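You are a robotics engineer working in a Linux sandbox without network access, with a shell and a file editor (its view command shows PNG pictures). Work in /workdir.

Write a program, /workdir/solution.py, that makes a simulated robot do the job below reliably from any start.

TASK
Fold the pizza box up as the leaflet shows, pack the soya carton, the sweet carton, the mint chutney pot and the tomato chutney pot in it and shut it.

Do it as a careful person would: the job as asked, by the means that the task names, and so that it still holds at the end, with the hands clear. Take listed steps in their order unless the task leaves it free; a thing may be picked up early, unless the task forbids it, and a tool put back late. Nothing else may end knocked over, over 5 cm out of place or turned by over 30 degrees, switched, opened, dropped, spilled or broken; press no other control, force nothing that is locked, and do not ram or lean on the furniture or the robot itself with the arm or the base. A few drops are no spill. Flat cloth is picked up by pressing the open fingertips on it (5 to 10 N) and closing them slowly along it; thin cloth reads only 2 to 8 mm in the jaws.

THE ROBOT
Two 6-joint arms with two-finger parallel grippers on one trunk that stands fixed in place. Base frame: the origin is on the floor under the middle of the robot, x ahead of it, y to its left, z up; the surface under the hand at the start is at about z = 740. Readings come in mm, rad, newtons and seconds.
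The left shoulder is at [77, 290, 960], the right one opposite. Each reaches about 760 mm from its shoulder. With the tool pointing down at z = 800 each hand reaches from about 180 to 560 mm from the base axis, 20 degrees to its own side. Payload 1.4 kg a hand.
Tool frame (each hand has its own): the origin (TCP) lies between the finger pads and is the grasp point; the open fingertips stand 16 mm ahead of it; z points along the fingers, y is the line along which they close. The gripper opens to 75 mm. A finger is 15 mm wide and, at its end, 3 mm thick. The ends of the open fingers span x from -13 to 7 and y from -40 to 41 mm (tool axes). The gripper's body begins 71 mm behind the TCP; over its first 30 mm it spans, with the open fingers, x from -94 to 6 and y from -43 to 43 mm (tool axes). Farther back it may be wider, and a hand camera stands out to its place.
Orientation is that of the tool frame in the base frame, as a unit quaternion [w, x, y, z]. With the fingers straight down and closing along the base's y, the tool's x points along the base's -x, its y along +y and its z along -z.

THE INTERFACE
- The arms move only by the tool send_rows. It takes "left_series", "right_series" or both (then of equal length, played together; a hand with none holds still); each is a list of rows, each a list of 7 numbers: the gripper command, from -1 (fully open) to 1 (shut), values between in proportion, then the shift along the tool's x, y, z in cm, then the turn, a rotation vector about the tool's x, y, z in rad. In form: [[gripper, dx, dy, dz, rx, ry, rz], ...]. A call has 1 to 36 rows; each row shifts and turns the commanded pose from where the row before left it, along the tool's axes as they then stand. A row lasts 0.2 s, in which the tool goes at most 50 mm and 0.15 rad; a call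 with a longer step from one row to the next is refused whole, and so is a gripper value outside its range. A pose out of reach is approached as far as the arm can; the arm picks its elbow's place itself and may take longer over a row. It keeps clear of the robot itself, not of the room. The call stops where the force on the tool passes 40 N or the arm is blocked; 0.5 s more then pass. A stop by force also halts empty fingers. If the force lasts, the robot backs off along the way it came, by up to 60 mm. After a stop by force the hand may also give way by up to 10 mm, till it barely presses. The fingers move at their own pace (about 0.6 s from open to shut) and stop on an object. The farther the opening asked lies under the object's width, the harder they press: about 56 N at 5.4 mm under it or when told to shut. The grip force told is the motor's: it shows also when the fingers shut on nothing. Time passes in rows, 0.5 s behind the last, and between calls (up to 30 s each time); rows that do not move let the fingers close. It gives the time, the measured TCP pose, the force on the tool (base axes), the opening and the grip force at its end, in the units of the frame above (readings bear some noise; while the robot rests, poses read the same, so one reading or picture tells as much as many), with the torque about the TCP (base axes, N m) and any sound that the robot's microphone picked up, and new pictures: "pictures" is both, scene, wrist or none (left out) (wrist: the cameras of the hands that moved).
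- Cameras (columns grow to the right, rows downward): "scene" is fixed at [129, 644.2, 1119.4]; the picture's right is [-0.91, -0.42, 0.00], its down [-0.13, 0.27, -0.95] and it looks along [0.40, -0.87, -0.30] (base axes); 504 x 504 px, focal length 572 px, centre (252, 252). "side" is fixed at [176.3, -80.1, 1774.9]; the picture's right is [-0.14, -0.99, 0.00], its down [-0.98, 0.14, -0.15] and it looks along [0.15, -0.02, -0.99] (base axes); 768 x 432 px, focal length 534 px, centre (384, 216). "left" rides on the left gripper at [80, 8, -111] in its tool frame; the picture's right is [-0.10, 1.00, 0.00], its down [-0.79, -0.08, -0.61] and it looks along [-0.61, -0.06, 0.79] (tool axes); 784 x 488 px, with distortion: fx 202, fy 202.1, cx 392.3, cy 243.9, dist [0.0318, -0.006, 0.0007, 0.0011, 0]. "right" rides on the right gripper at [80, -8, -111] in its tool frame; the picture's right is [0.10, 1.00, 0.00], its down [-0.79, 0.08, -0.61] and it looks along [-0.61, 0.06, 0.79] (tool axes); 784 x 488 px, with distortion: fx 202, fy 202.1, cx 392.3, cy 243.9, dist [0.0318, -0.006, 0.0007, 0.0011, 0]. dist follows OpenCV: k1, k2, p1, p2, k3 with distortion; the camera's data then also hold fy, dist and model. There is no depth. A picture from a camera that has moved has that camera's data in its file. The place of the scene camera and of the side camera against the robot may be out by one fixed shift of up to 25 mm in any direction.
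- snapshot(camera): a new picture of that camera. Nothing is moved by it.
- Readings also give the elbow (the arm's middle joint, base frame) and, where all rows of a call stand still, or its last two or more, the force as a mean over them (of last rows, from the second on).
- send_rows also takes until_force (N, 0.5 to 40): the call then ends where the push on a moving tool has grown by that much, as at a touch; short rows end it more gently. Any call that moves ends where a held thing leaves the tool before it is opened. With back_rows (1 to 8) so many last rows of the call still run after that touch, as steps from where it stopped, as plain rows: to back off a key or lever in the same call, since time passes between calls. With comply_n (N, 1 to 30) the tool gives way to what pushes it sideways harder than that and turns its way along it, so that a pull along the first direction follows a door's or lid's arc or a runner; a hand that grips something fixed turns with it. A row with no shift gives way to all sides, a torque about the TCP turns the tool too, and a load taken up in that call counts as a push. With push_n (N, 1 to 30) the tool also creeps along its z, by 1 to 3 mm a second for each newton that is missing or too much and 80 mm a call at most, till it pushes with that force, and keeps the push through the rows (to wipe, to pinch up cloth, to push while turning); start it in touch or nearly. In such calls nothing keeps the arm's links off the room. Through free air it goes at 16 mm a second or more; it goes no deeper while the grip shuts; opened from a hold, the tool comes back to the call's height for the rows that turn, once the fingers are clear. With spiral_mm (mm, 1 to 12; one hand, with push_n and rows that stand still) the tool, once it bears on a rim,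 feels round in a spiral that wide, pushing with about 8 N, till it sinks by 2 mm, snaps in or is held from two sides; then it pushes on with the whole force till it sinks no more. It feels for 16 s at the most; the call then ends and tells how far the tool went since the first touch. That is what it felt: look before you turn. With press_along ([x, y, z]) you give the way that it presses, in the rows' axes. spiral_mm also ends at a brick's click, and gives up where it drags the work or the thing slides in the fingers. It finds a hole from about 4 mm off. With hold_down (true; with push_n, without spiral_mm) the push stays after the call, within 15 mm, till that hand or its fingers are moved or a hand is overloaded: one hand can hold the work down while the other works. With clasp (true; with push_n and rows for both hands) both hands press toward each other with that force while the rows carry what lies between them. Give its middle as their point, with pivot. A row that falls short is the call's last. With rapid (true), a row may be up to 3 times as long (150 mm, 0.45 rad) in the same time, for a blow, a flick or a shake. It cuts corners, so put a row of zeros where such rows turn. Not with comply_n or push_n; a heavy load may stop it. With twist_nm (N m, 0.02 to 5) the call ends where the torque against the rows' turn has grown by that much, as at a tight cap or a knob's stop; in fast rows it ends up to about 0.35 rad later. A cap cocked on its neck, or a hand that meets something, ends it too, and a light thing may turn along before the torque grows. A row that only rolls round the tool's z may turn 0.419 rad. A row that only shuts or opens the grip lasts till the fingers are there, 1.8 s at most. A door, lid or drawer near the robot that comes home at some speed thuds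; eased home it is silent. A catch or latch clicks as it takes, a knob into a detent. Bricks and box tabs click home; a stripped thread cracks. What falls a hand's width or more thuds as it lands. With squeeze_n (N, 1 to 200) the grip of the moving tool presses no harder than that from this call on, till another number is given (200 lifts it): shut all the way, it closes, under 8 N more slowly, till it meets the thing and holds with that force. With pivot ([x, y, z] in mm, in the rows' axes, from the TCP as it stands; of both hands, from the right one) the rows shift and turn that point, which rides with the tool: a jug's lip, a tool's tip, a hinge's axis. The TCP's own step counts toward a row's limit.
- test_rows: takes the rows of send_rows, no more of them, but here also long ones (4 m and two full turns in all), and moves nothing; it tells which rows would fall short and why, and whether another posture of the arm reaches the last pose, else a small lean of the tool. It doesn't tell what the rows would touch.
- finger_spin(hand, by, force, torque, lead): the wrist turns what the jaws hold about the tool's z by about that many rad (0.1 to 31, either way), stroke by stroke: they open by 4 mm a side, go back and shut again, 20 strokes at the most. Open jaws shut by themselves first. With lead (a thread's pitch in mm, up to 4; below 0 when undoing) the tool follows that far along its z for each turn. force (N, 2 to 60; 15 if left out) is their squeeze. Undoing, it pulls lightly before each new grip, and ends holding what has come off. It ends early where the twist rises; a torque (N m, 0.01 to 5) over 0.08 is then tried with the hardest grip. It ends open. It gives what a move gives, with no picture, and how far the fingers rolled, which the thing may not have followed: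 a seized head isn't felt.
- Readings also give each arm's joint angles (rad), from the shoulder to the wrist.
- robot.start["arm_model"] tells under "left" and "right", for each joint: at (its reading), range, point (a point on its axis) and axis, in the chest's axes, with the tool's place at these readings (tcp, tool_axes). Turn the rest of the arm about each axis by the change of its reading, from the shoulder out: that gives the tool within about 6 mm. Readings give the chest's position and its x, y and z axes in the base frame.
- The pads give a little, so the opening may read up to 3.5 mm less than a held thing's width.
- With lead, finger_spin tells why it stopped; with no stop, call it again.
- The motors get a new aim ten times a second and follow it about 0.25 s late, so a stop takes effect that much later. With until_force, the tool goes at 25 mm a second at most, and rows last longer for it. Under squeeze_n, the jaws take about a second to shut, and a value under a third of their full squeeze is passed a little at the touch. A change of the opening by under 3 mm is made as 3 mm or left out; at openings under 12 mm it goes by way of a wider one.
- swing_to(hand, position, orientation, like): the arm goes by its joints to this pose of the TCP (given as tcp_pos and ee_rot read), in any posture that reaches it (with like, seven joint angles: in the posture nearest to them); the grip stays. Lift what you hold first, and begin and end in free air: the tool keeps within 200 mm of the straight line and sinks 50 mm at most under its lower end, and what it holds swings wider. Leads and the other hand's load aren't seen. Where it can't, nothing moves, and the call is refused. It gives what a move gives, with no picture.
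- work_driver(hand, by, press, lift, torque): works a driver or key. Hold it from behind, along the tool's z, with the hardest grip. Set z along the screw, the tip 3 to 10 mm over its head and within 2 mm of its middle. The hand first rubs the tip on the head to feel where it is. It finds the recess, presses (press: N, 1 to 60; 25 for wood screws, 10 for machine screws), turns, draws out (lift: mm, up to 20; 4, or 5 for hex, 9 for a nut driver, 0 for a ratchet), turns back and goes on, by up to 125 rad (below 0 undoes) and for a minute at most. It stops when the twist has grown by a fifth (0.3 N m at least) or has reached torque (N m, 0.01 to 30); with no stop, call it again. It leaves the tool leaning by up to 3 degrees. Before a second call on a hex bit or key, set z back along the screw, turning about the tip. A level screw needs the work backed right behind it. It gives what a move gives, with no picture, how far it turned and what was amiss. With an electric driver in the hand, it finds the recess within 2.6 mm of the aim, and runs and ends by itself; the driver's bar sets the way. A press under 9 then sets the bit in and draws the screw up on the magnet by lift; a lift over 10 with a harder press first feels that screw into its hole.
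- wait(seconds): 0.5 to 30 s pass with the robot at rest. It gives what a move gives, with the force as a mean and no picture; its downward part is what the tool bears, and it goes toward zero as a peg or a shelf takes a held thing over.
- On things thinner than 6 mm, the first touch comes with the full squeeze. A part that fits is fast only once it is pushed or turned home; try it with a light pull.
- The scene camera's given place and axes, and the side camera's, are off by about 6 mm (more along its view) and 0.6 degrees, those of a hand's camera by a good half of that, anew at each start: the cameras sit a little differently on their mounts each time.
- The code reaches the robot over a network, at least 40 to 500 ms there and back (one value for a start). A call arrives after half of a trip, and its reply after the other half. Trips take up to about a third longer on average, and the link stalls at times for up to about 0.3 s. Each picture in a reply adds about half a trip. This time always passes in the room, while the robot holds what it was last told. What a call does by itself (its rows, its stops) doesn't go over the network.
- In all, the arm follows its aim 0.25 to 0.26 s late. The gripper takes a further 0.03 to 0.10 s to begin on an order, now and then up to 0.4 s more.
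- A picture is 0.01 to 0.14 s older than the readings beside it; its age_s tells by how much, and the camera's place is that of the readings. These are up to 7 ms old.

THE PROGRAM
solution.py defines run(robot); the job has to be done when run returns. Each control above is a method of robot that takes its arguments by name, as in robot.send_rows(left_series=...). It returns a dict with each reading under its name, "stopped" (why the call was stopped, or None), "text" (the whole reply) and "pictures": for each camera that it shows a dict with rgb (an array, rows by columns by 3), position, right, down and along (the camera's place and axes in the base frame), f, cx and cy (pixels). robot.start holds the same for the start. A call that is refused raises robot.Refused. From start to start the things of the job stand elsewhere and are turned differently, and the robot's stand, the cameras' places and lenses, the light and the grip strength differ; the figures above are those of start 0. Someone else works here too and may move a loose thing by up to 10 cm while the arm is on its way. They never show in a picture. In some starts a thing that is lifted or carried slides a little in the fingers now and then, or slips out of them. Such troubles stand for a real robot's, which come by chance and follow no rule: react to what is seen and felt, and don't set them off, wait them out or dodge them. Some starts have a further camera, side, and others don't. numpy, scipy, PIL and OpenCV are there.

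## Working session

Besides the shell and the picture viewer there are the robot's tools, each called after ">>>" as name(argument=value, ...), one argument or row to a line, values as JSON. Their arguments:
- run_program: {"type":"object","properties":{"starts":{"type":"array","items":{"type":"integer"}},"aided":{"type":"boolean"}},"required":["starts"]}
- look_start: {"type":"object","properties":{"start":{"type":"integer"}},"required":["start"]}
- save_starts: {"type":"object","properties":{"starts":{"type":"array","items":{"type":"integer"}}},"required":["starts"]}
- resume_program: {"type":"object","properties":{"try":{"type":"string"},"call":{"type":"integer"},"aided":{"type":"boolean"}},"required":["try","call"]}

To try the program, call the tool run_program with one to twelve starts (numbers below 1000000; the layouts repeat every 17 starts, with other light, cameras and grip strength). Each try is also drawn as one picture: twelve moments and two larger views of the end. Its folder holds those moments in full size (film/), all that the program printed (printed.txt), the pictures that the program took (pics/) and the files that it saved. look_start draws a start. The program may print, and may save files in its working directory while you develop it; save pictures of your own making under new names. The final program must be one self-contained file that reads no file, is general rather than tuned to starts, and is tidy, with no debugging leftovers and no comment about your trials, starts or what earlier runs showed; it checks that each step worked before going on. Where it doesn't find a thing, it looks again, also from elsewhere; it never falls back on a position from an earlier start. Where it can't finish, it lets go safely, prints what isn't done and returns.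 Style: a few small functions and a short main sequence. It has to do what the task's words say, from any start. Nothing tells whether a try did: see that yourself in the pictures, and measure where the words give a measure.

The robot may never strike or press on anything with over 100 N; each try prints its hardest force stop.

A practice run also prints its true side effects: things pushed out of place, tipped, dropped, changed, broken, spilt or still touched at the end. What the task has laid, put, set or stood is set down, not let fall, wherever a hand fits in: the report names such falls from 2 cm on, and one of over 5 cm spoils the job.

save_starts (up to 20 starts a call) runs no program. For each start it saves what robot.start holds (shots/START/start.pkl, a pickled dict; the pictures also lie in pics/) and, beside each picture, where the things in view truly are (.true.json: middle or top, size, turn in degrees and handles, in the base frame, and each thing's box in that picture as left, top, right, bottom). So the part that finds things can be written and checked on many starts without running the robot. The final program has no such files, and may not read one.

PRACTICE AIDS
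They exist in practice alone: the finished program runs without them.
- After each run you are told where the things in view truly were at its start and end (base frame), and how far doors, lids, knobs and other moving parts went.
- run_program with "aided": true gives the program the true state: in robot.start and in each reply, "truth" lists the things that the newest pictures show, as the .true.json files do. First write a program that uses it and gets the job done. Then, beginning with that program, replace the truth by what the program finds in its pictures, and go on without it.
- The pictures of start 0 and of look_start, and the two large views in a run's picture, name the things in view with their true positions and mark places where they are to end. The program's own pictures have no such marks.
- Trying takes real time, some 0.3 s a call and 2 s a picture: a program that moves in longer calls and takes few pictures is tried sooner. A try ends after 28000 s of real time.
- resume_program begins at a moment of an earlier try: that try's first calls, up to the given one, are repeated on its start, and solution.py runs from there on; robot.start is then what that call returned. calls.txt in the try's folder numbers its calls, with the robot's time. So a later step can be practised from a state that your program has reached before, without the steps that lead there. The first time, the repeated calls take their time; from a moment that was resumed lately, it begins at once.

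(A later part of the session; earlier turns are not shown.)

```bash
cd /workdir && ls && wc -l src/* dev/* && cat mk && cat src/a_base.py src/b_box.py
```

```text
dev
lg
mk
pics
pr
prs
runs
shots
solution.py
src
start0
tmp
   119 src/a_base.py
   110 src/b_box.py
   102 src/c_vision.py
   164 src/d_world.py
   239 src/e_arm.py
   161 src/f_survey.py
   106 src/g_fold.py
   132 src/h_two.py
    71 src/i_items.py
   140 src/j_pack.py
   127 src/k_main.py
     5 dev/all.py
    20 dev/coll.py
    15 dev/e1.py
    11 dev/e2.py
    16 dev/e3.py
     5 dev/e4.py
     5 dev/e5.py
    60 dev/fit0.py
    48 dev/h.py
    67 dev/harness.py
    36 dev/kin.py
    18 dev/lib0.py
     8 dev/tail.py
    17 dev/vis.py
   122 dev/x.py
    11 dev/x1.py
    18 dev/x2.py
    14 dev/x3.py
    10 dev/x4.py
    34 dev/x5.py
    22 dev/x6.py
  2033 total
#!/usr/bin/env python3
# mk exp [run checkpoint [start]]
import sys,pickle,glob,os
os.chdir('/workdir'); st=None
if len(sys.argv)>2:
    d=glob.glob(f'runs/{int(sys.argv[2]):03d}_*'+(sys.argv[4] if len(sys.argv)>4 else ''))[0]; n,st=pickle.load(open(d+'/cps.pkl','rb'))[sys.argv[3]]; print(d[5:],n)
src=''.join(open(f).read() for f in sorted(glob.glob('src/[a-z]_*.py')))
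open('solution.py','w').write(src+f'\nSTATE={st!r}\n'+''.join(open(f'dev/{n}.py').read() for n in ['coll','harness',sys.argv[1]]))
compile(open('solution.py').read(),'solution.py','exec')
"""Folds the pizza box as its leaflet shows, packs the two cartons and the two pots in it and shuts it.

Lengths are in mm, forces in N; angles are in degrees, except for joint angles and rotation vectors.
The box frame lies on the table under the middle of the box's floor: y points to the lid, z up.
"""
from typing import NamedTuple

import cv2
import numpy as np
from scipy.optimize import least_squares, minimize
from scipy.spatial.transform import Rotation

TABLE = 740.0
EX, EY, EZ = np.eye(3)


class Stuck(Exception):
    """A step could not be done."""


class Stopped(Stuck):
    """The robot ended a move early."""


def vec(*values):
    return np.array(values, float)


def spin(rotvec):
    return cv2.Rodrigues(np.array(rotvec, float))[0]


def rotvec_of(R):
    return Rotation.from_matrix(R).as_rotvec()


def rx(degrees):
    return spin(np.radians(degrees) * EX)


def ry(degrees):
    return spin(np.radians(degrees) * EY)


def rz(degrees):
    return spin(np.radians(degrees) * EZ)


def sincos(degrees):
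    return np.sin(np.radians(degrees)), np.cos(np.radians(degrees))


def wrap(degrees):
    return (degrees + 180) % 360 - 180


def heading(direction):
    return np.degrees(np.arctan2(direction[1], direction[0]))


def down(yaw, lean=0.0, toward=0.0):
    """The tool pointing down with its x at the heading yaw, its top then leant toward a heading."""
    return rz(toward) @ ry(lean) @ rz(yaw - toward) @ np.diag([1.0, -1.0, -1.0])


# ---------------------------------------------------------------- kinematics

SIDE = {'left': 1.0, 'right': -1.0}
LIMITS = np.array([[-2.58, 3.02], [-1.53, 2.05], [0.30, 3.05], [-1.535, 1.535], [0.04, 3.10], [-2.059, 2.059]])
WRIST_TO_TCP = vec(44, 0, 166.3)
TIP = vec(0, 0, 16)


def links(hand):
    """Axis and offset of each joint, from the shoulder out."""
    s = SIDE[hand]
    return [(-s * EZ, vec(60, 300 * s, 960)), (EY, vec(20, 0, 0)), (EY, vec(0, 0, 264)),
            (EY, vec(-60, 0, 245)), (-s * EX, vec(0, 0, 74)), (EY, vec(0, 0, 0))]


def forward(hand, q, flaws=None):
    """TCP position, orientation and Jacobian at the joint angles q; flaws shift and turn each link."""
    p, R, points, axes = np.zeros(3), np.eye(3), [], []
    for i, (axis, offset) in enumerate(links(hand)):
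        p = p + R @ offset
        if flaws is not None:
            p, R = p + R @ flaws[i, :3], R @ spin(flaws[i, 3:])
        points.append(p)
        axes.append(R @ axis)
        R = R @ spin(q[i] * axis)
    R = R @ spin(SIDE[hand] * np.pi / 2 * EX)
    p = p + R @ WRIST_TO_TCP
    return p, R, np.vstack([np.cross(axes, p - np.array(points)).T, np.array(axes).T])


def inverse(hand, p, R):
    """Joint angles for a TCP pose, and the least margin to a joint's limit (negative out of reach)."""
    s, upper, lower = SIDE[hand], 264.0, 252.3
    wrist = p - R @ WRIST_TO_TCP - links(hand)[0][1]
    x, _, z = (rz(-heading(wrist)) @ R).T
    pitch = np.pi + np.arctan2(-z[0], -z[2])
    axis5 = vec(np.cos(pitch), 0, -np.sin(pitch))
    out = np.hypot(wrist[0], wrist[1]) - 20 - 74 * np.sin(pitch)
    up = wrist[2] - 74 * np.cos(pitch)
    span = np.hypot(out, up)
    bend = np.arccos(np.clip((span ** 2 - upper ** 2 - lower ** 2) / (2 * upper * lower), -1, 1))
    shoulder = np.arctan2(out, up) - np.arctan2(lower * np.sin(bend), upper + lower * np.cos(bend))
    elbow = bend + 0.2402
    q = vec(-s * np.radians(heading(wrist)), shoulder, elbow, pitch - shoulder - elbow,
            np.pi / 2 + s * np.arcsin(np.clip(z[1], -1, 1)), s * np.arctan2(np.cross(axis5, x) @ -z, axis5 @ x))
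    return q, min((q - LIMITS[:, 0]).min(), (LIMITS[:, 1] - q).min(), (upper + lower - span) / 150)


def reading(reply, hand):
    """The TCP pose as the motors tell it."""
    w, x, y, z = reply[hand + '_ee_rot']
    return vec(*reply[hand + '_tcp_pos']), Rotation.from_quat([x, y, z, w]).as_matrix()


# ---------------------------------------------------------------- the blank

HALF_CARD = 1.5


class Panel(NamedTuple):
    """A panel of the flat blank: its crease lies `at` mm along the direction `out`, which leads away from its parent."""
    parent: str
    out: np.ndarray
    at: float
    outline: np.ndarray


def blank_panels():
    """The panels by name, parents first; + and - tell the side of the box's x axis."""
    def whole(*half):
        return vec(*half, *[(-x, y) for x, y in reversed(half)])

    panels = {
        'floor': Panel('', EX, 0, whole((86.5, -91.5), (86.5, 91.5))),
        'front': Panel('floor', -EY, 91.5, whole((86.5, -141.6), (86.5, -91.5))),
        'top': Panel('front', -EY, 141.6, whole((84, -148.3), (84, -141.6))),
        'inner': Panel('top', -EY, 148.3, whole((30, -196), (32, -199), (63, -199), (65, -196), (80.5, -196), (84, -148.3))),
        'back': Panel('floor', EY, 91.5, whole((86.5, 91.5), (86.5, 141.2))),
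        'lid': Panel('back', EY, 141.2, whole((82, 141.2), (82, 314.7))),
        'flap': Panel('lid', EY, 314.7, whole((76.5, 314.7), (64.5, 356)))}
    ear = vec((89, 88.2), (134.8, 88.2), (134.8, 126), (124.5, 146.5), (89, 146.5))
    wing = vec((82, 147), (84, 147), (105, 160), (114, 172), (117, 178), (122.6, 191), (123.8, 196), (123.8, 291), (86, 306), (82, 306))
    for s, mark in ((1, '+'), (-1, '-')):
        panels['side' + mark] = Panel('floor', s * EX, 86.5, vec((86.5, -88.2), (136.5, -88.2), (136.5, 88.2), (86.5, 88.2)) * (s, 1))
        panels['front ear' + mark] = Panel('side' + mark, -EY, 88.2, ear * (s, -1))
        panels['back ear' + mark] = Panel('side' + mark, EY, 88.2, ear * (s, 1))
        panels['wing' + mark] = Panel('lid', s * EX, 82, wing * (s, 1))
    return panels


def blank_map():
    """The number of the panel at each square mm of the flat blank, counted from 1."""
    labels = np.zeros((800, 800), np.uint8)
    for number, panel in enumerate(PANELS.values(), 1):
        cv2.fillPoly(labels, [np.round(panel.outline + 400).astype(np.int32)], number)
    return labels


def edge_samples(outline, spacing=5.0):
    """Points along an outline and the outward normals there."""
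    points, normals = [], []
    hand = np.sign(cv2.contourArea(outline.astype(np.float32), True))
    for a, b in zip(outline, np.roll(outline, -1, 0)):
        length = np.linalg.norm(b - a)
        tx, ty = (b - a) / length
        for along in np.arange(3, length - 2.9, spacing):
            points.append((a[0] + along * tx, a[1] + along * ty, 0))
            normals.append((hand * ty, -hand * tx, 0))
    return vec(*points), vec(*normals)


PANELS = blank_panels()
CREASES = list(PANELS)[1:]
BLANK_MAP = blank_map()
EDGES = [edge_samples(panel.outline) for panel in PANELS.values()]
EDGE_POINT, EDGE_NORMAL = (np.vstack(part) for part in zip(*EDGES))
EDGE_PANEL = np.concatenate([[i] * len(points) for i, (points, _) in enumerate(EDGES)])


def panel_frames(angles):
    """For each panel the rotation and shift that take the flat blank into the box frame, at these crease angles."""
    frames = {'floor': (np.eye(3), HALF_CARD * EZ)}
    for name, angle in zip(CREASES, angles):
        parent, out, at, _ = PANELS[name]
        R, t = frames[parent]
        fold = spin(np.radians(angle) * vec(out[1], -out[0], 0))
        frames[name] = R @ fold, t + R @ (at * out - fold @ (at * out))
    return tuple(np.array(part) for part in zip(*frames.values()))


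def folded(panel, point, angles):
    """Where a point of the flat blank comes to lie with the named creases at these angles."""
    R, t = (part[list(PANELS).index(panel)] for part in panel_frames([angles.get(name, 0) for name in CREASES]))
    return R @ point + t


def hits_box(angles, eye, points):
    """Which of the rays from the eye through the points meet the box."""
    hit = np.zeros(len(points), bool)
    for number, (R, t) in enumerate(zip(*panel_frames(angles)), 1):
        start, rays = (eye - t) @ R, (points - eye) @ R
        far = -start[2] / (rays[:, 2] + 1e-9)
        x, y = np.clip(start[:2] + far[:, None] * rays[:, :2] + 400.5, 0, 799).astype(int).T
        hit |= (far > 0) & (BLANK_MAP[y, x] == number)
    return hit


def silhouette(angles, eye):
    """The edge samples that show against the background: index, offset to the card's face, place and outward direction."""
    R, t = (part[EDGE_PANEL] for part in panel_frames(angles))
    points, normals = np.einsum('nij,nj->ni', R, EDGE_POINT) + t, np.einsum('nij,nj->ni', R, EDGE_NORMAL)
    outward = np.cross(np.cross(R[:, :, 2], normals), points - eye)
    outward *= (np.sign(np.sum(outward * normals, 1)) / np.linalg.norm(outward, axis=1))[:, None]
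    face = HALF_CARD * np.sign(np.sum(outward * R[:, :, 2], 1))
    points = points + face[:, None] * R[:, :, 2]
    seen = np.flatnonzero(~hits_box(angles, eye, points + 2 * outward) & ~hits_box(angles, eye, points + 5 * outward))
    return seen, face[seen], points[seen], outward[seen]


def edge_places(angles, index, face):
    R, t = (part[EDGE_PANEL[index]] for part in panel_frames(angles))
    return np.einsum('nij,nj->ni', R, EDGE_POINT[index] + face[:, None] * EZ) + t
```

```bash
cd /workdir && cat src/e_arm.py src/f_survey.py
```

```text
# ---------------------------------------------------------------- the arms

GIVE = 1 / vec(80, 80, 80, 10, 10, 10)          # rad per N m by which each motor gives way
FLEX = vec(1, 1, 1.7, 6, 6, 6) / 1000           # rad per N m by which each joint bends, unseen by its motor
STICKING = vec(6, 12, 13, 8, 7, 7) / 1000       # rad by which each joint trails its command
OPEN = 75.0
NO_FORCE = np.zeros(3)
SHELF = (192, 865)          # the robot's own shelf ends before this x and below this z; no command may enter it
HAND_CORNERS = vec((7, 26, -55), (7, -26, -55), (-99, 15, -65), (-99, -15, -65), (103, 0, -100))    # with the jaws shut


class Aim(NamedTuple):
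    """A true TCP pose, the jaws' opening (None keeps it) and the force to exert at the tool point `at`; base frame."""
    p: np.ndarray
    R: np.ndarray
    jaws: float = None
    force: np.ndarray = NO_FORCE
    at: np.ndarray = TIP

    def shifted(self, shift):
        return self._replace(p=self.p + shift)


def tip_at(point, R, jaws=None):
    return Aim(vec(*point) - R @ TIP, R, jaws)


def shelf_gap(p, R, jaws):
    """How far a hand stays ahead of the robot's shelf."""
    corners = p + (HAND_CORNERS + np.sign(HAND_CORNERS) * jaws / 2 * EY) @ R.T
    return min(corners[corners[:, 2] < SHELF[1], 0], default=np.inf) - SHELF[0]


class Arm:
    """Moves one soft arm to true poses: it allows for the arm's flaws, its friction and its give under a load."""

    def __init__(self, job, hand):
        self.job, self.world, self.hand = job, job.world, hand
        self.lag = np.array([-STICKING, STICKING])
        self.slack, self.jaws, self.force, self.at = np.zeros(6), OPEN, NO_FORCE, TIP
        self.meant, self.command = self.joints, None
        self.home = Aim(vec(250, 420 * SIDE[hand], 950), down(180 + 15 * SIDE[hand]), OPEN)

    @property
    def joints(self):
        return inverse(self.hand, *reading(self.job.reply, self.hand))[0]

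    @property
    def width(self):
        return self.job.reply[self.hand + '_gripper_width']

    @property
    def grip(self):
        return self.job.reply[self.hand + '_grip_force']

    def torques(self, q, force, lever):
        return forward(self.hand, q)[2].T @ np.r_[force, np.cross(lever, force)] / 1000

    def pose(self, q=None):
        """The true TCP pose at some joint readings of the unloaded arm, or else now."""
        if q is None:
            q = self.joints - FLEX * self.torques(self.joints, self.force, reading(self.job.reply, self.hand)[1] @ self.at)
        return self.world.tool(self.hand, q, self.slack[0])

    def point(self, on=TIP):
        """Where a point of the tool is, in the box frame."""
        p, R = self.pose()
        return (p + R @ on - self.world.origin) @ self.world.axes

    def solve(self, p, R):
        """The joint readings at a true pose, and their margin."""
        shift, turn = np.zeros(3), np.eye(3)
        for _ in range(4):
            q, margin = inverse(self.hand, p + shift, turn @ R)
            (p_read, R_read), (p_true, R_true) = forward(self.hand, q)[:2], self.pose(q)
            shift, turn = p_read - p_true, R_read @ R_true.T
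        return q, margin

    def margin(self, *aims):
        return min(self.solve(aim.p, aim.R)[1] for aim in aims)

    def ease(self, *aims):
        """The least margin at some aims, with the robot's shelf counted in."""
        solved = [(*self.solve(aim.p, aim.R), OPEN if aim.jaws is None else aim.jaws) for aim in aims]
        return min(min(margin, 0.1 + shelf_gap(*self.pose(q), jaws) / 80) for q, margin, jaws in solved)

    def swing(self, aim):
        """Goes to an aim through free air, whatever was commanded before."""
        q = self.solve(aim.p, aim.R)[0]
        self.slack = np.clip((q - self.joints) / STICKING, -1, 1)
        self.meant, self.force, self.command = q, NO_FORCE, forward(self.hand, q)[:2]
        self.job.call('swing_to', hand=self.hand, position=self.command[0].tolist(),
                      orientation=np.roll(Rotation.from_matrix(self.command[1]).as_quat(), 1).tolist(), like=np.insert(q, 2, 0).tolist())

    def rows_to(self, q, jaws, force, lever):
        """The rows that take the command on, so that the joints will read q under this force."""
        self.slack = np.clip(self.slack + 2 * (q - self.meant) / STICKING, -1, 1)
        for _ in range(4):
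            p, R, _ = forward(self.hand, q + self.lag.mean(0) + self.slack * (self.lag[1] - self.lag[0]) / 2
                              + (GIVE + FLEX) * self.torques(q, force, lever))
            too_near = -shelf_gap(p, R, jaws)
            if too_near < 1:
                break
            force = force + too_near / 7 * EX
        p0, R0 = self.command
        turn = rotvec_of(R0.T @ R)
        count = int(max(np.linalg.norm(p - p0) / 49, np.linalg.norm(turn) / 0.149)) + 1
        self.meant, self.command = q, (p, R)
        return [[float(np.clip(1 - 2 * jaws / OPEN, -1, 1)), *((p - p0) @ R0 @ spin(turn * i / count) / count / 10).tolist(),
                 *(turn / count).tolist()] for i in range(count)]

    def plan(self, aim, step, turn, by_joints):
        """The rows to an aim, in a straight line for the tool point that it names, or else by the joints."""
        (p0, R0), q0, jaws0, force0, at0 = self.pose(self.meant), self.meant, self.jaws, self.force, self.at
        q1 = self.solve(aim.p, aim.R)[0]
        self.jaws, self.force, self.at = jaws0 if aim.jaws is None else aim.jaws, aim.force, aim.at
        start, end, whole = p0 + R0 @ aim.at, aim.p + aim.R @ aim.at, rotvec_of(R0.T @ aim.R)
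        load = np.linalg.norm(aim.force - force0) + np.linalg.norm(np.cross(R0 @ (aim.at - at0), force0)) / 100
        count = 1 + int(max(np.linalg.norm(aim.p - p0) / step, np.linalg.norm(whole) / turn, load / 3,
                            by_joints * np.abs(q1 - q0).max() / turn))
        rows = []
        for share in np.arange(1, count + 1) / count:
            R = R0 @ spin(share * whole)
            q = q0 + share * (q1 - q0) if by_joints else self.solve(start + share * (end - start) - R @ aim.at, R)[0]
            jaws, force, at = (old + share * (new - old) for old, new in ((jaws0, self.jaws), (force0, aim.force), (at0, aim.at)))
            rows += self.rows_to(q, jaws, force, R @ at)
            check_hands(self, q)  #dev
        return rows

    def move(self, *aims, step=35, turn=0.11, by_joints=False, free=False, rest=0, **options):
        """Moves through aims; free says that nothing is touched at the end, so that the friction can be learnt."""
        if self.margin(*aims) < 0:
            raise Stuck(f'the {self.hand} hand cannot reach {aims[-1].p.round()}')
        before = self.joints
        if (aims[0].jaws or 0) > self.width:
            self.jaws = max(self.jaws, self.width)
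        rows = [row for aim in aims for row in self.plan(aim, step, turn, by_joints)]
        rows += [[rows[-1][0], 0, 0, 0, 0, 0, 0]] * rest
        pictures = options.pop('pictures', 'none')
        for first in range(0, len(rows), 36):
            reply = self.job.call('send_rows', **{self.hand + '_series': rows[first:first + 36]}, **options,
                                  pictures=pictures if first + 36 >= len(rows) else 'none')
            if reply['stopped']:
                self.meant, self.force, self.command = self.joints, NO_FORCE, reading(reply, self.hand)
                raise Stopped(f'the {self.hand} hand {reply["stopped"]}')
            strain = np.linalg.norm(self.command[0] - reading(reply, self.hand)[0]) * (first + 36 >= len(rows))
            if any('out of reach' in key for key in reply) or strain > 30 + 9 * np.linalg.norm(reply[self.hand + '_force']):
                self.swing(Aim(*self.pose()))
                raise Stopped(f'the {self.hand} hand fell short')
        if free:
            self.learn_friction(before)

    def work_jaws(self, opening, squeeze=200):
        """Opens or shuts the jaws without moving the arm, and tells their width then."""
        self.jaws = opening
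        self.job.call('send_rows', **{self.hand + '_series': [[1 - 2 * opening / OPEN, 0, 0, 0, 0, 0, 0]]}, squeeze_n=squeeze)
        return self.width

    def learn_friction(self, before):
        trail = inverse(self.hand, *self.command)[0] - self.joints
        for joint, (way, moved) in enumerate(zip(self.slack, self.joints - before)):
            end = int(way > 0)
            if abs(way) > 0.95 and (way * moved > 0.003 or way * trail[joint] > way * self.lag[end, joint]):
                self.lag[end, joint] = np.clip(trail[joint], -0.04, 0.04)

    def settle(self, aim, tolerance=1.0):
        """Creeps up on an aim in free air."""
        for _ in range(4):
            p, R = self.pose()
            if np.linalg.norm(p + R @ aim.at - aim.p - aim.R @ aim.at) < tolerance:
                break
            error = self.solve(aim.p, aim.R)[0] - self.joints
            self.slack = np.where(np.abs(error) > 0.002, np.sign(error), self.slack)
            self.move(aim, free=True)

    def follow(self, *aims, **options):
        """Moves through aims one by one; card that slips through the jaws ends a call, which is then taken up again."""
        for aim in aims:
            for last in (False, False, True):
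                try:
                    self.move(aim, **options)
                    break
                except Stopped as stop:
                    if last or 'left the tool' not in str(stop):
                        raise

    def bear_down(self, aim, tolerance=7.0, **options):
        """Moves to an aim, and pushes down harder while the hand stays above it; tells whether it got there."""
        for extra in (0, 4, 8, 12):
            self.follow(aim._replace(force=aim.force - extra * EZ), **options)
            p, R = self.pose()
            if (p + R @ aim.at - aim.p - aim.R @ aim.at)[2] < tolerance:
                return True
        return False

    def travel(self, aim, height=TABLE + 130, **options):
        """Up to a height of the TCP, over to an aim and down to it."""
        way = [Aim(*self.pose(self.meant)), aim]
        lifted = [stop._replace(p=vec(*stop.p[:2], height)) for stop in way if stop.p[2] < height - 1]
        self.move(*lifted, aim, by_joints=True, free=True, turn=0.14, **options)

    def withdraw(self, jaws=OPEN, height=TABLE + 90):
        """Lets go and rises straight up."""
        p, R = self.pose()
        self.move(Aim(p, R, jaws), rest=2, squeeze_n=200)
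        self.move(Aim(vec(p[0], p[1], max(p[2], height)), R), step=15, free=True)

    def park(self):
        self.travel(self.home)

    def picture(self, aim=None, **options):
        """A picture of the hand's camera, from an aim or from where it is."""
        if aim is None:
            reply = self.job.robot.snapshot(camera=self.hand)
        else:
            self.travel(aim, rest=2, pictures='wrist', **options)
            reply = self.job.reply
        return labelled(reply['pictures'][self.hand], self.hand, self.job.reply, self.slack[0])


class Job:
    """The robot, its last readings and what is known of the box and the snacks."""

    def __init__(self, robot):
        self.robot, self.reply, self.world = robot, robot.start, World()
        self.snacks, self.clicks = {}, 0
        self.left, self.right = Arm(self, 'left'), Arm(self, 'right')

    def call(self, control, **arguments):
        self.reply = getattr(self.robot, control)(**arguments)
        self.clicks += str(self.reply.get('heard')).count('click')
        return self.reply

    def aim(self, point, R, jaws=None, force=NO_FORCE, on=TIP, at=None):
        """The aim that puts the tool point `on` at a point; point, orientation and force are given in the box frame."""
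        origin, axes = self.world.origin, self.world.axes
        return Aim(origin + axes @ (vec(*point) - R @ on), axes @ R, jaws, axes @ vec(*force), on if at is None else at)


# ---------------------------------------------------------------- finding and moving the box

VIEWS = {'right': [((360, -200, 900), (180, 20, 180)), ((390, -140, 850), (115, 15, 90)), ((290, -160, 840), (135, 10, 0)),
                   ((430, -260, 840), (200, 25, 200)), ((380, -300, 850), (260, 15, 270)), ((300, -260, 830), (230, 5, 0))],
         'left': [((330, 60, 900), (130, 20, 130)), ((380, 20, 850), (80, 25, 110)), ((270, 60, 850), (70, 12, 0)),
                  ((370, 70, 860), (120, 5, 90)), ((280, 0, 840), (170, 10, 120)), ((300, -30, 840), (210, 15, 120))]}
CLEAR = 62.0                # a fingertip this high passes over the walls
BLANK_MIDDLE = vec(0, 72, 0)
BLANK_SPREAD = 145.0        # how far the flat blank's weight lies from its middle
# The notches in one side of the blank: mouth, seat, and the least and greatest heading at which a finger can push there.
NOTCHES = [(vec(129, 165, 0), vec(106, 153, 0), 140, 265), (vec(106, -168, 0), vec(90, -151, 0), 75, 195),
           (vec(100, 328, 0), vec(83, 313, 0), 170, 270)]


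def survey(arm, turns):
    """Looks at the flat blank from several sides, which also shows the arm's flaws."""
    world = arm.world
    before = world.state.copy(), world.spread.copy()
    for enough in (5, 3):
        world.state, world.spread = (part.copy() for part in before)
        pictures = [arm.picture(tip_at(point, down(*way), OPEN), height=0) for point, way in VIEWS[arm.hand]]
        world.learn_fingertips(pictures)
        seen = 0
        for picture in pictures:
            if not seen:
                world.search(picture, turns)
            seen += world.see(picture, 80)
            D('view', sum(world.support.values()), world.state[:3], quiet=True)  #dev
        if seen >= enough:
            return
    raise Stuck('the blank was not found')


def overhead(arm, x, y, height=300):
    """The aim that has a hand's camera look down on a point of the box, with the whole box in its view."""
    lean = 27 if arm.hand == 'left' else 0
    return arm.job.aim(vec(x, y, 0) + rx(lean) @ (height * EZ), rx(lean) @ down(0, lean / 5), OPEN, on=vec(80, 0, -111))


def look(arm, *views):
    """Finds the box, and the angles of the creases that are in doubt; a further view is taken only if need be."""
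    world, (point, way) = arm.world, VIEWS[arm.hand][0]
    for view in (*views, overhead(arm, 55, 20), tip_at(point, down(*way), OPEN), overhead(arm, 80, 90, 330)):
        if arm.margin(view) < 0.02:
            continue
        picture, state = arm.picture(view), world.state.copy()
        world.search(picture, np.arange(-20, 21, 4.0))
        if world.see(picture, 58):
            if world.doubts.max() >= UNSURE:
                world.read_creases(picture)
                world.see(picture, 58)
            D('look', sum(world.support.values()), world.state[:3], *[f'{n}:{a:.0f}' for n, a, d in zip(CREASES, world.angles, world.doubts) if n in NEW])  #dev
            NEW.clear()  #dev
            return picture
        D('blind', sum(world.support.values()), world.state[:3])  #dev
        world.state = state
    raise Stuck('the box is out of sight')


def come_down(arm, point, R, jaws, height=CLEAR + 10):
    """Brings the fingertips straight down to a point of the box frame, without touching anything."""
    high, low = arm.job.aim((point[0], point[1], height), R, jaws), arm.job.aim(point, R, jaws)
    arm.travel(high, squeeze_n=200)
    arm.settle(high, 3)
    arm.move(low, step=15, free=True)
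    arm.settle(low, 2)


def pin(arm, x, y, R, jaws=OPEN, press=20.0):
    """Holds the box's floor down on the table with the fingertips."""
    come_down(arm, (x, y, 12), R, jaws)
    arm.move(arm.job.aim((x, y, 0.5), R), arm.job.aim((x, y, 2.5), R, force=-press * EZ), step=4)


def unpin(arm):
    """Stops pressing, rises over the walls and draws back the way the hand leans."""
    p, R = arm.pose()
    arm.move(Aim(p, R), Aim(p + 8 * EZ, R), step=4)
    away = -R[:, 2] * (1, 1, 0)
    arm.move(Aim(p + 50 * EZ + 25 * away, R), Aim(p + 75 * EZ + 100 * away, R), step=20, free=True)


def off(place, goal):
    """How far a place (x, y and heading) of the box is from another, weighted by what matters for the arms' reach."""
    shift = goal - place + (rz(goal[2]) - rz(place[2])) @ BLANK_MIDDLE
    return np.linalg.norm([1.2 * shift[0], 0.8 * shift[1], 2.6 * wrap(shift[2])])


def extent(place):
    """How far the flat blank reaches ahead and to the left, where the other things stand."""
    return (EDGE_POINT @ rz(-place[2])).max(0)[:2] + place[:2]


def shoved(place, seat, way):
    """The places through which the flat blank slides as a point of it is pushed at a heading, one for each 5 mm."""
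    yaw, step, contact = place[2], rz(way) @ (5 * EX), vec(*place[:2], 0) + rz(place[2]) @ seat
    for _ in range(28):
        lever, contact = rz(yaw) @ (seat - BLANK_MIDDLE), contact + step
        yaw += np.degrees(np.cross(lever, step)[2] / (BLANK_SPREAD ** 2 + lever @ lever))
        yield vec(*(contact - rz(yaw) @ seat)[:2], yaw)


def best_shove(arm, goal):
    """The aims of the push within reach that brings the flat blank nearest to a place: into a notch, and on with it."""
    def cost(after):
        return off(after, goal) + 2 * np.maximum(extent(after) - free, 0).sum()

    job, place = arm.job, arm.world.state[:3]
    free = np.maximum(extent(place), extent(goal) + 5)
    mirrored = [(mouth * (-1, 1, 1), seat * (-1, 1, 1), 180 - first, 180 - last) for mouth, seat, first, last in NOTCHES]
    shoves = [(*min((cost(after), 5 * count) for count, after in enumerate(shoved(place, seat, way), 1)), way, mouth, seat)
              for mouth, seat, first, last in NOTCHES + mirrored for way in place[2] + np.linspace(first, last, 16)]
    for _, length, way, mouth, seat in sorted(shoves, key=lambda shove: shove[0]):
        inward, along = (links(arm.hand)[0][1] - arm.world.origin) @ arm.world.axes - seat, rz(way - place[2]) @ EX
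        lean = np.interp(np.hypot(*inward[:2]), (330, 630), (0, 43))
        for R in (down(heading(inward), lean, heading(inward)), *(rz(-place[2]) @ down(yaw, out) for out in (8, 18) for yaw in (90, 270))):
            aims = [job.aim(point, R, 0, force, TIP + 5 * EX * (lean > 5)) for point, force in (
                (mouth + 15 * EZ, NO_FORCE), (mouth, -2 * EZ), (seat, (seat - mouth) / 12 - 2 * EZ),
                (seat + length * along, 2.5 * along - 2 * EZ))]
            if arm.ease(aims[0].shifted(50 * EZ), *aims) > 0.08:
                D('shove', seat[:2], wrap(way), length, list(shoved(place, seat, way))[length // 5 - 1])  #dev
                return aims
    raise Stuck('the blank is out of reach')


def shove_blank(arm, goal):
    """Pushes the flat blank toward a place, with the shut fingertips sliding on the table."""
    over, *stroke = best_shove(arm, goal)
    arm.travel(over.shifted(50 * EZ), height=0, squeeze_n=200)
    arm.move(over, step=15, free=True)
    arm.settle(over, 2)
    arm.move(*stroke, step=8)
    D('shoved', arm.pose()[0] - stroke[-1].p)  #dev
    unpin(arm)


def pull_box(arm, goal):
    """Slides the box to a place by the wall that the hand pinches."""
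    world, point, R = arm.world, arm.point(), arm.world.axes.T @ arm.pose()[1]
    world.state[:3] = goal
    arm.follow(arm.job.aim(point, R), step=12)
    arm.settle(arm.job.aim(point, R), 4)
    world.state[:2] += (world.axes @ (arm.point() - point))[:2]


def carry_box(arm, goal):
    """Takes the box by its far side and slides it to a place."""
    come_down(arm, (-88, 30, 26), ry(8) @ down(90), 45)
    if 1 < arm.work_jaws(0, 20) < 6:
        pull_box(arm, goal)
    arm.withdraw(45)


def place_box(arm, goal, within=10.0):
    """Brings the box to a place, unless it lies there within so many mm."""
    for tries in range(12):
        if off(arm.world.state[:3], goal) < within + tries:
            return
        (carry_box if arm.world.angle('side-') > 70 else shove_blank)(arm, goal)
        look(arm)
    raise Stuck('the box does not slide')
```

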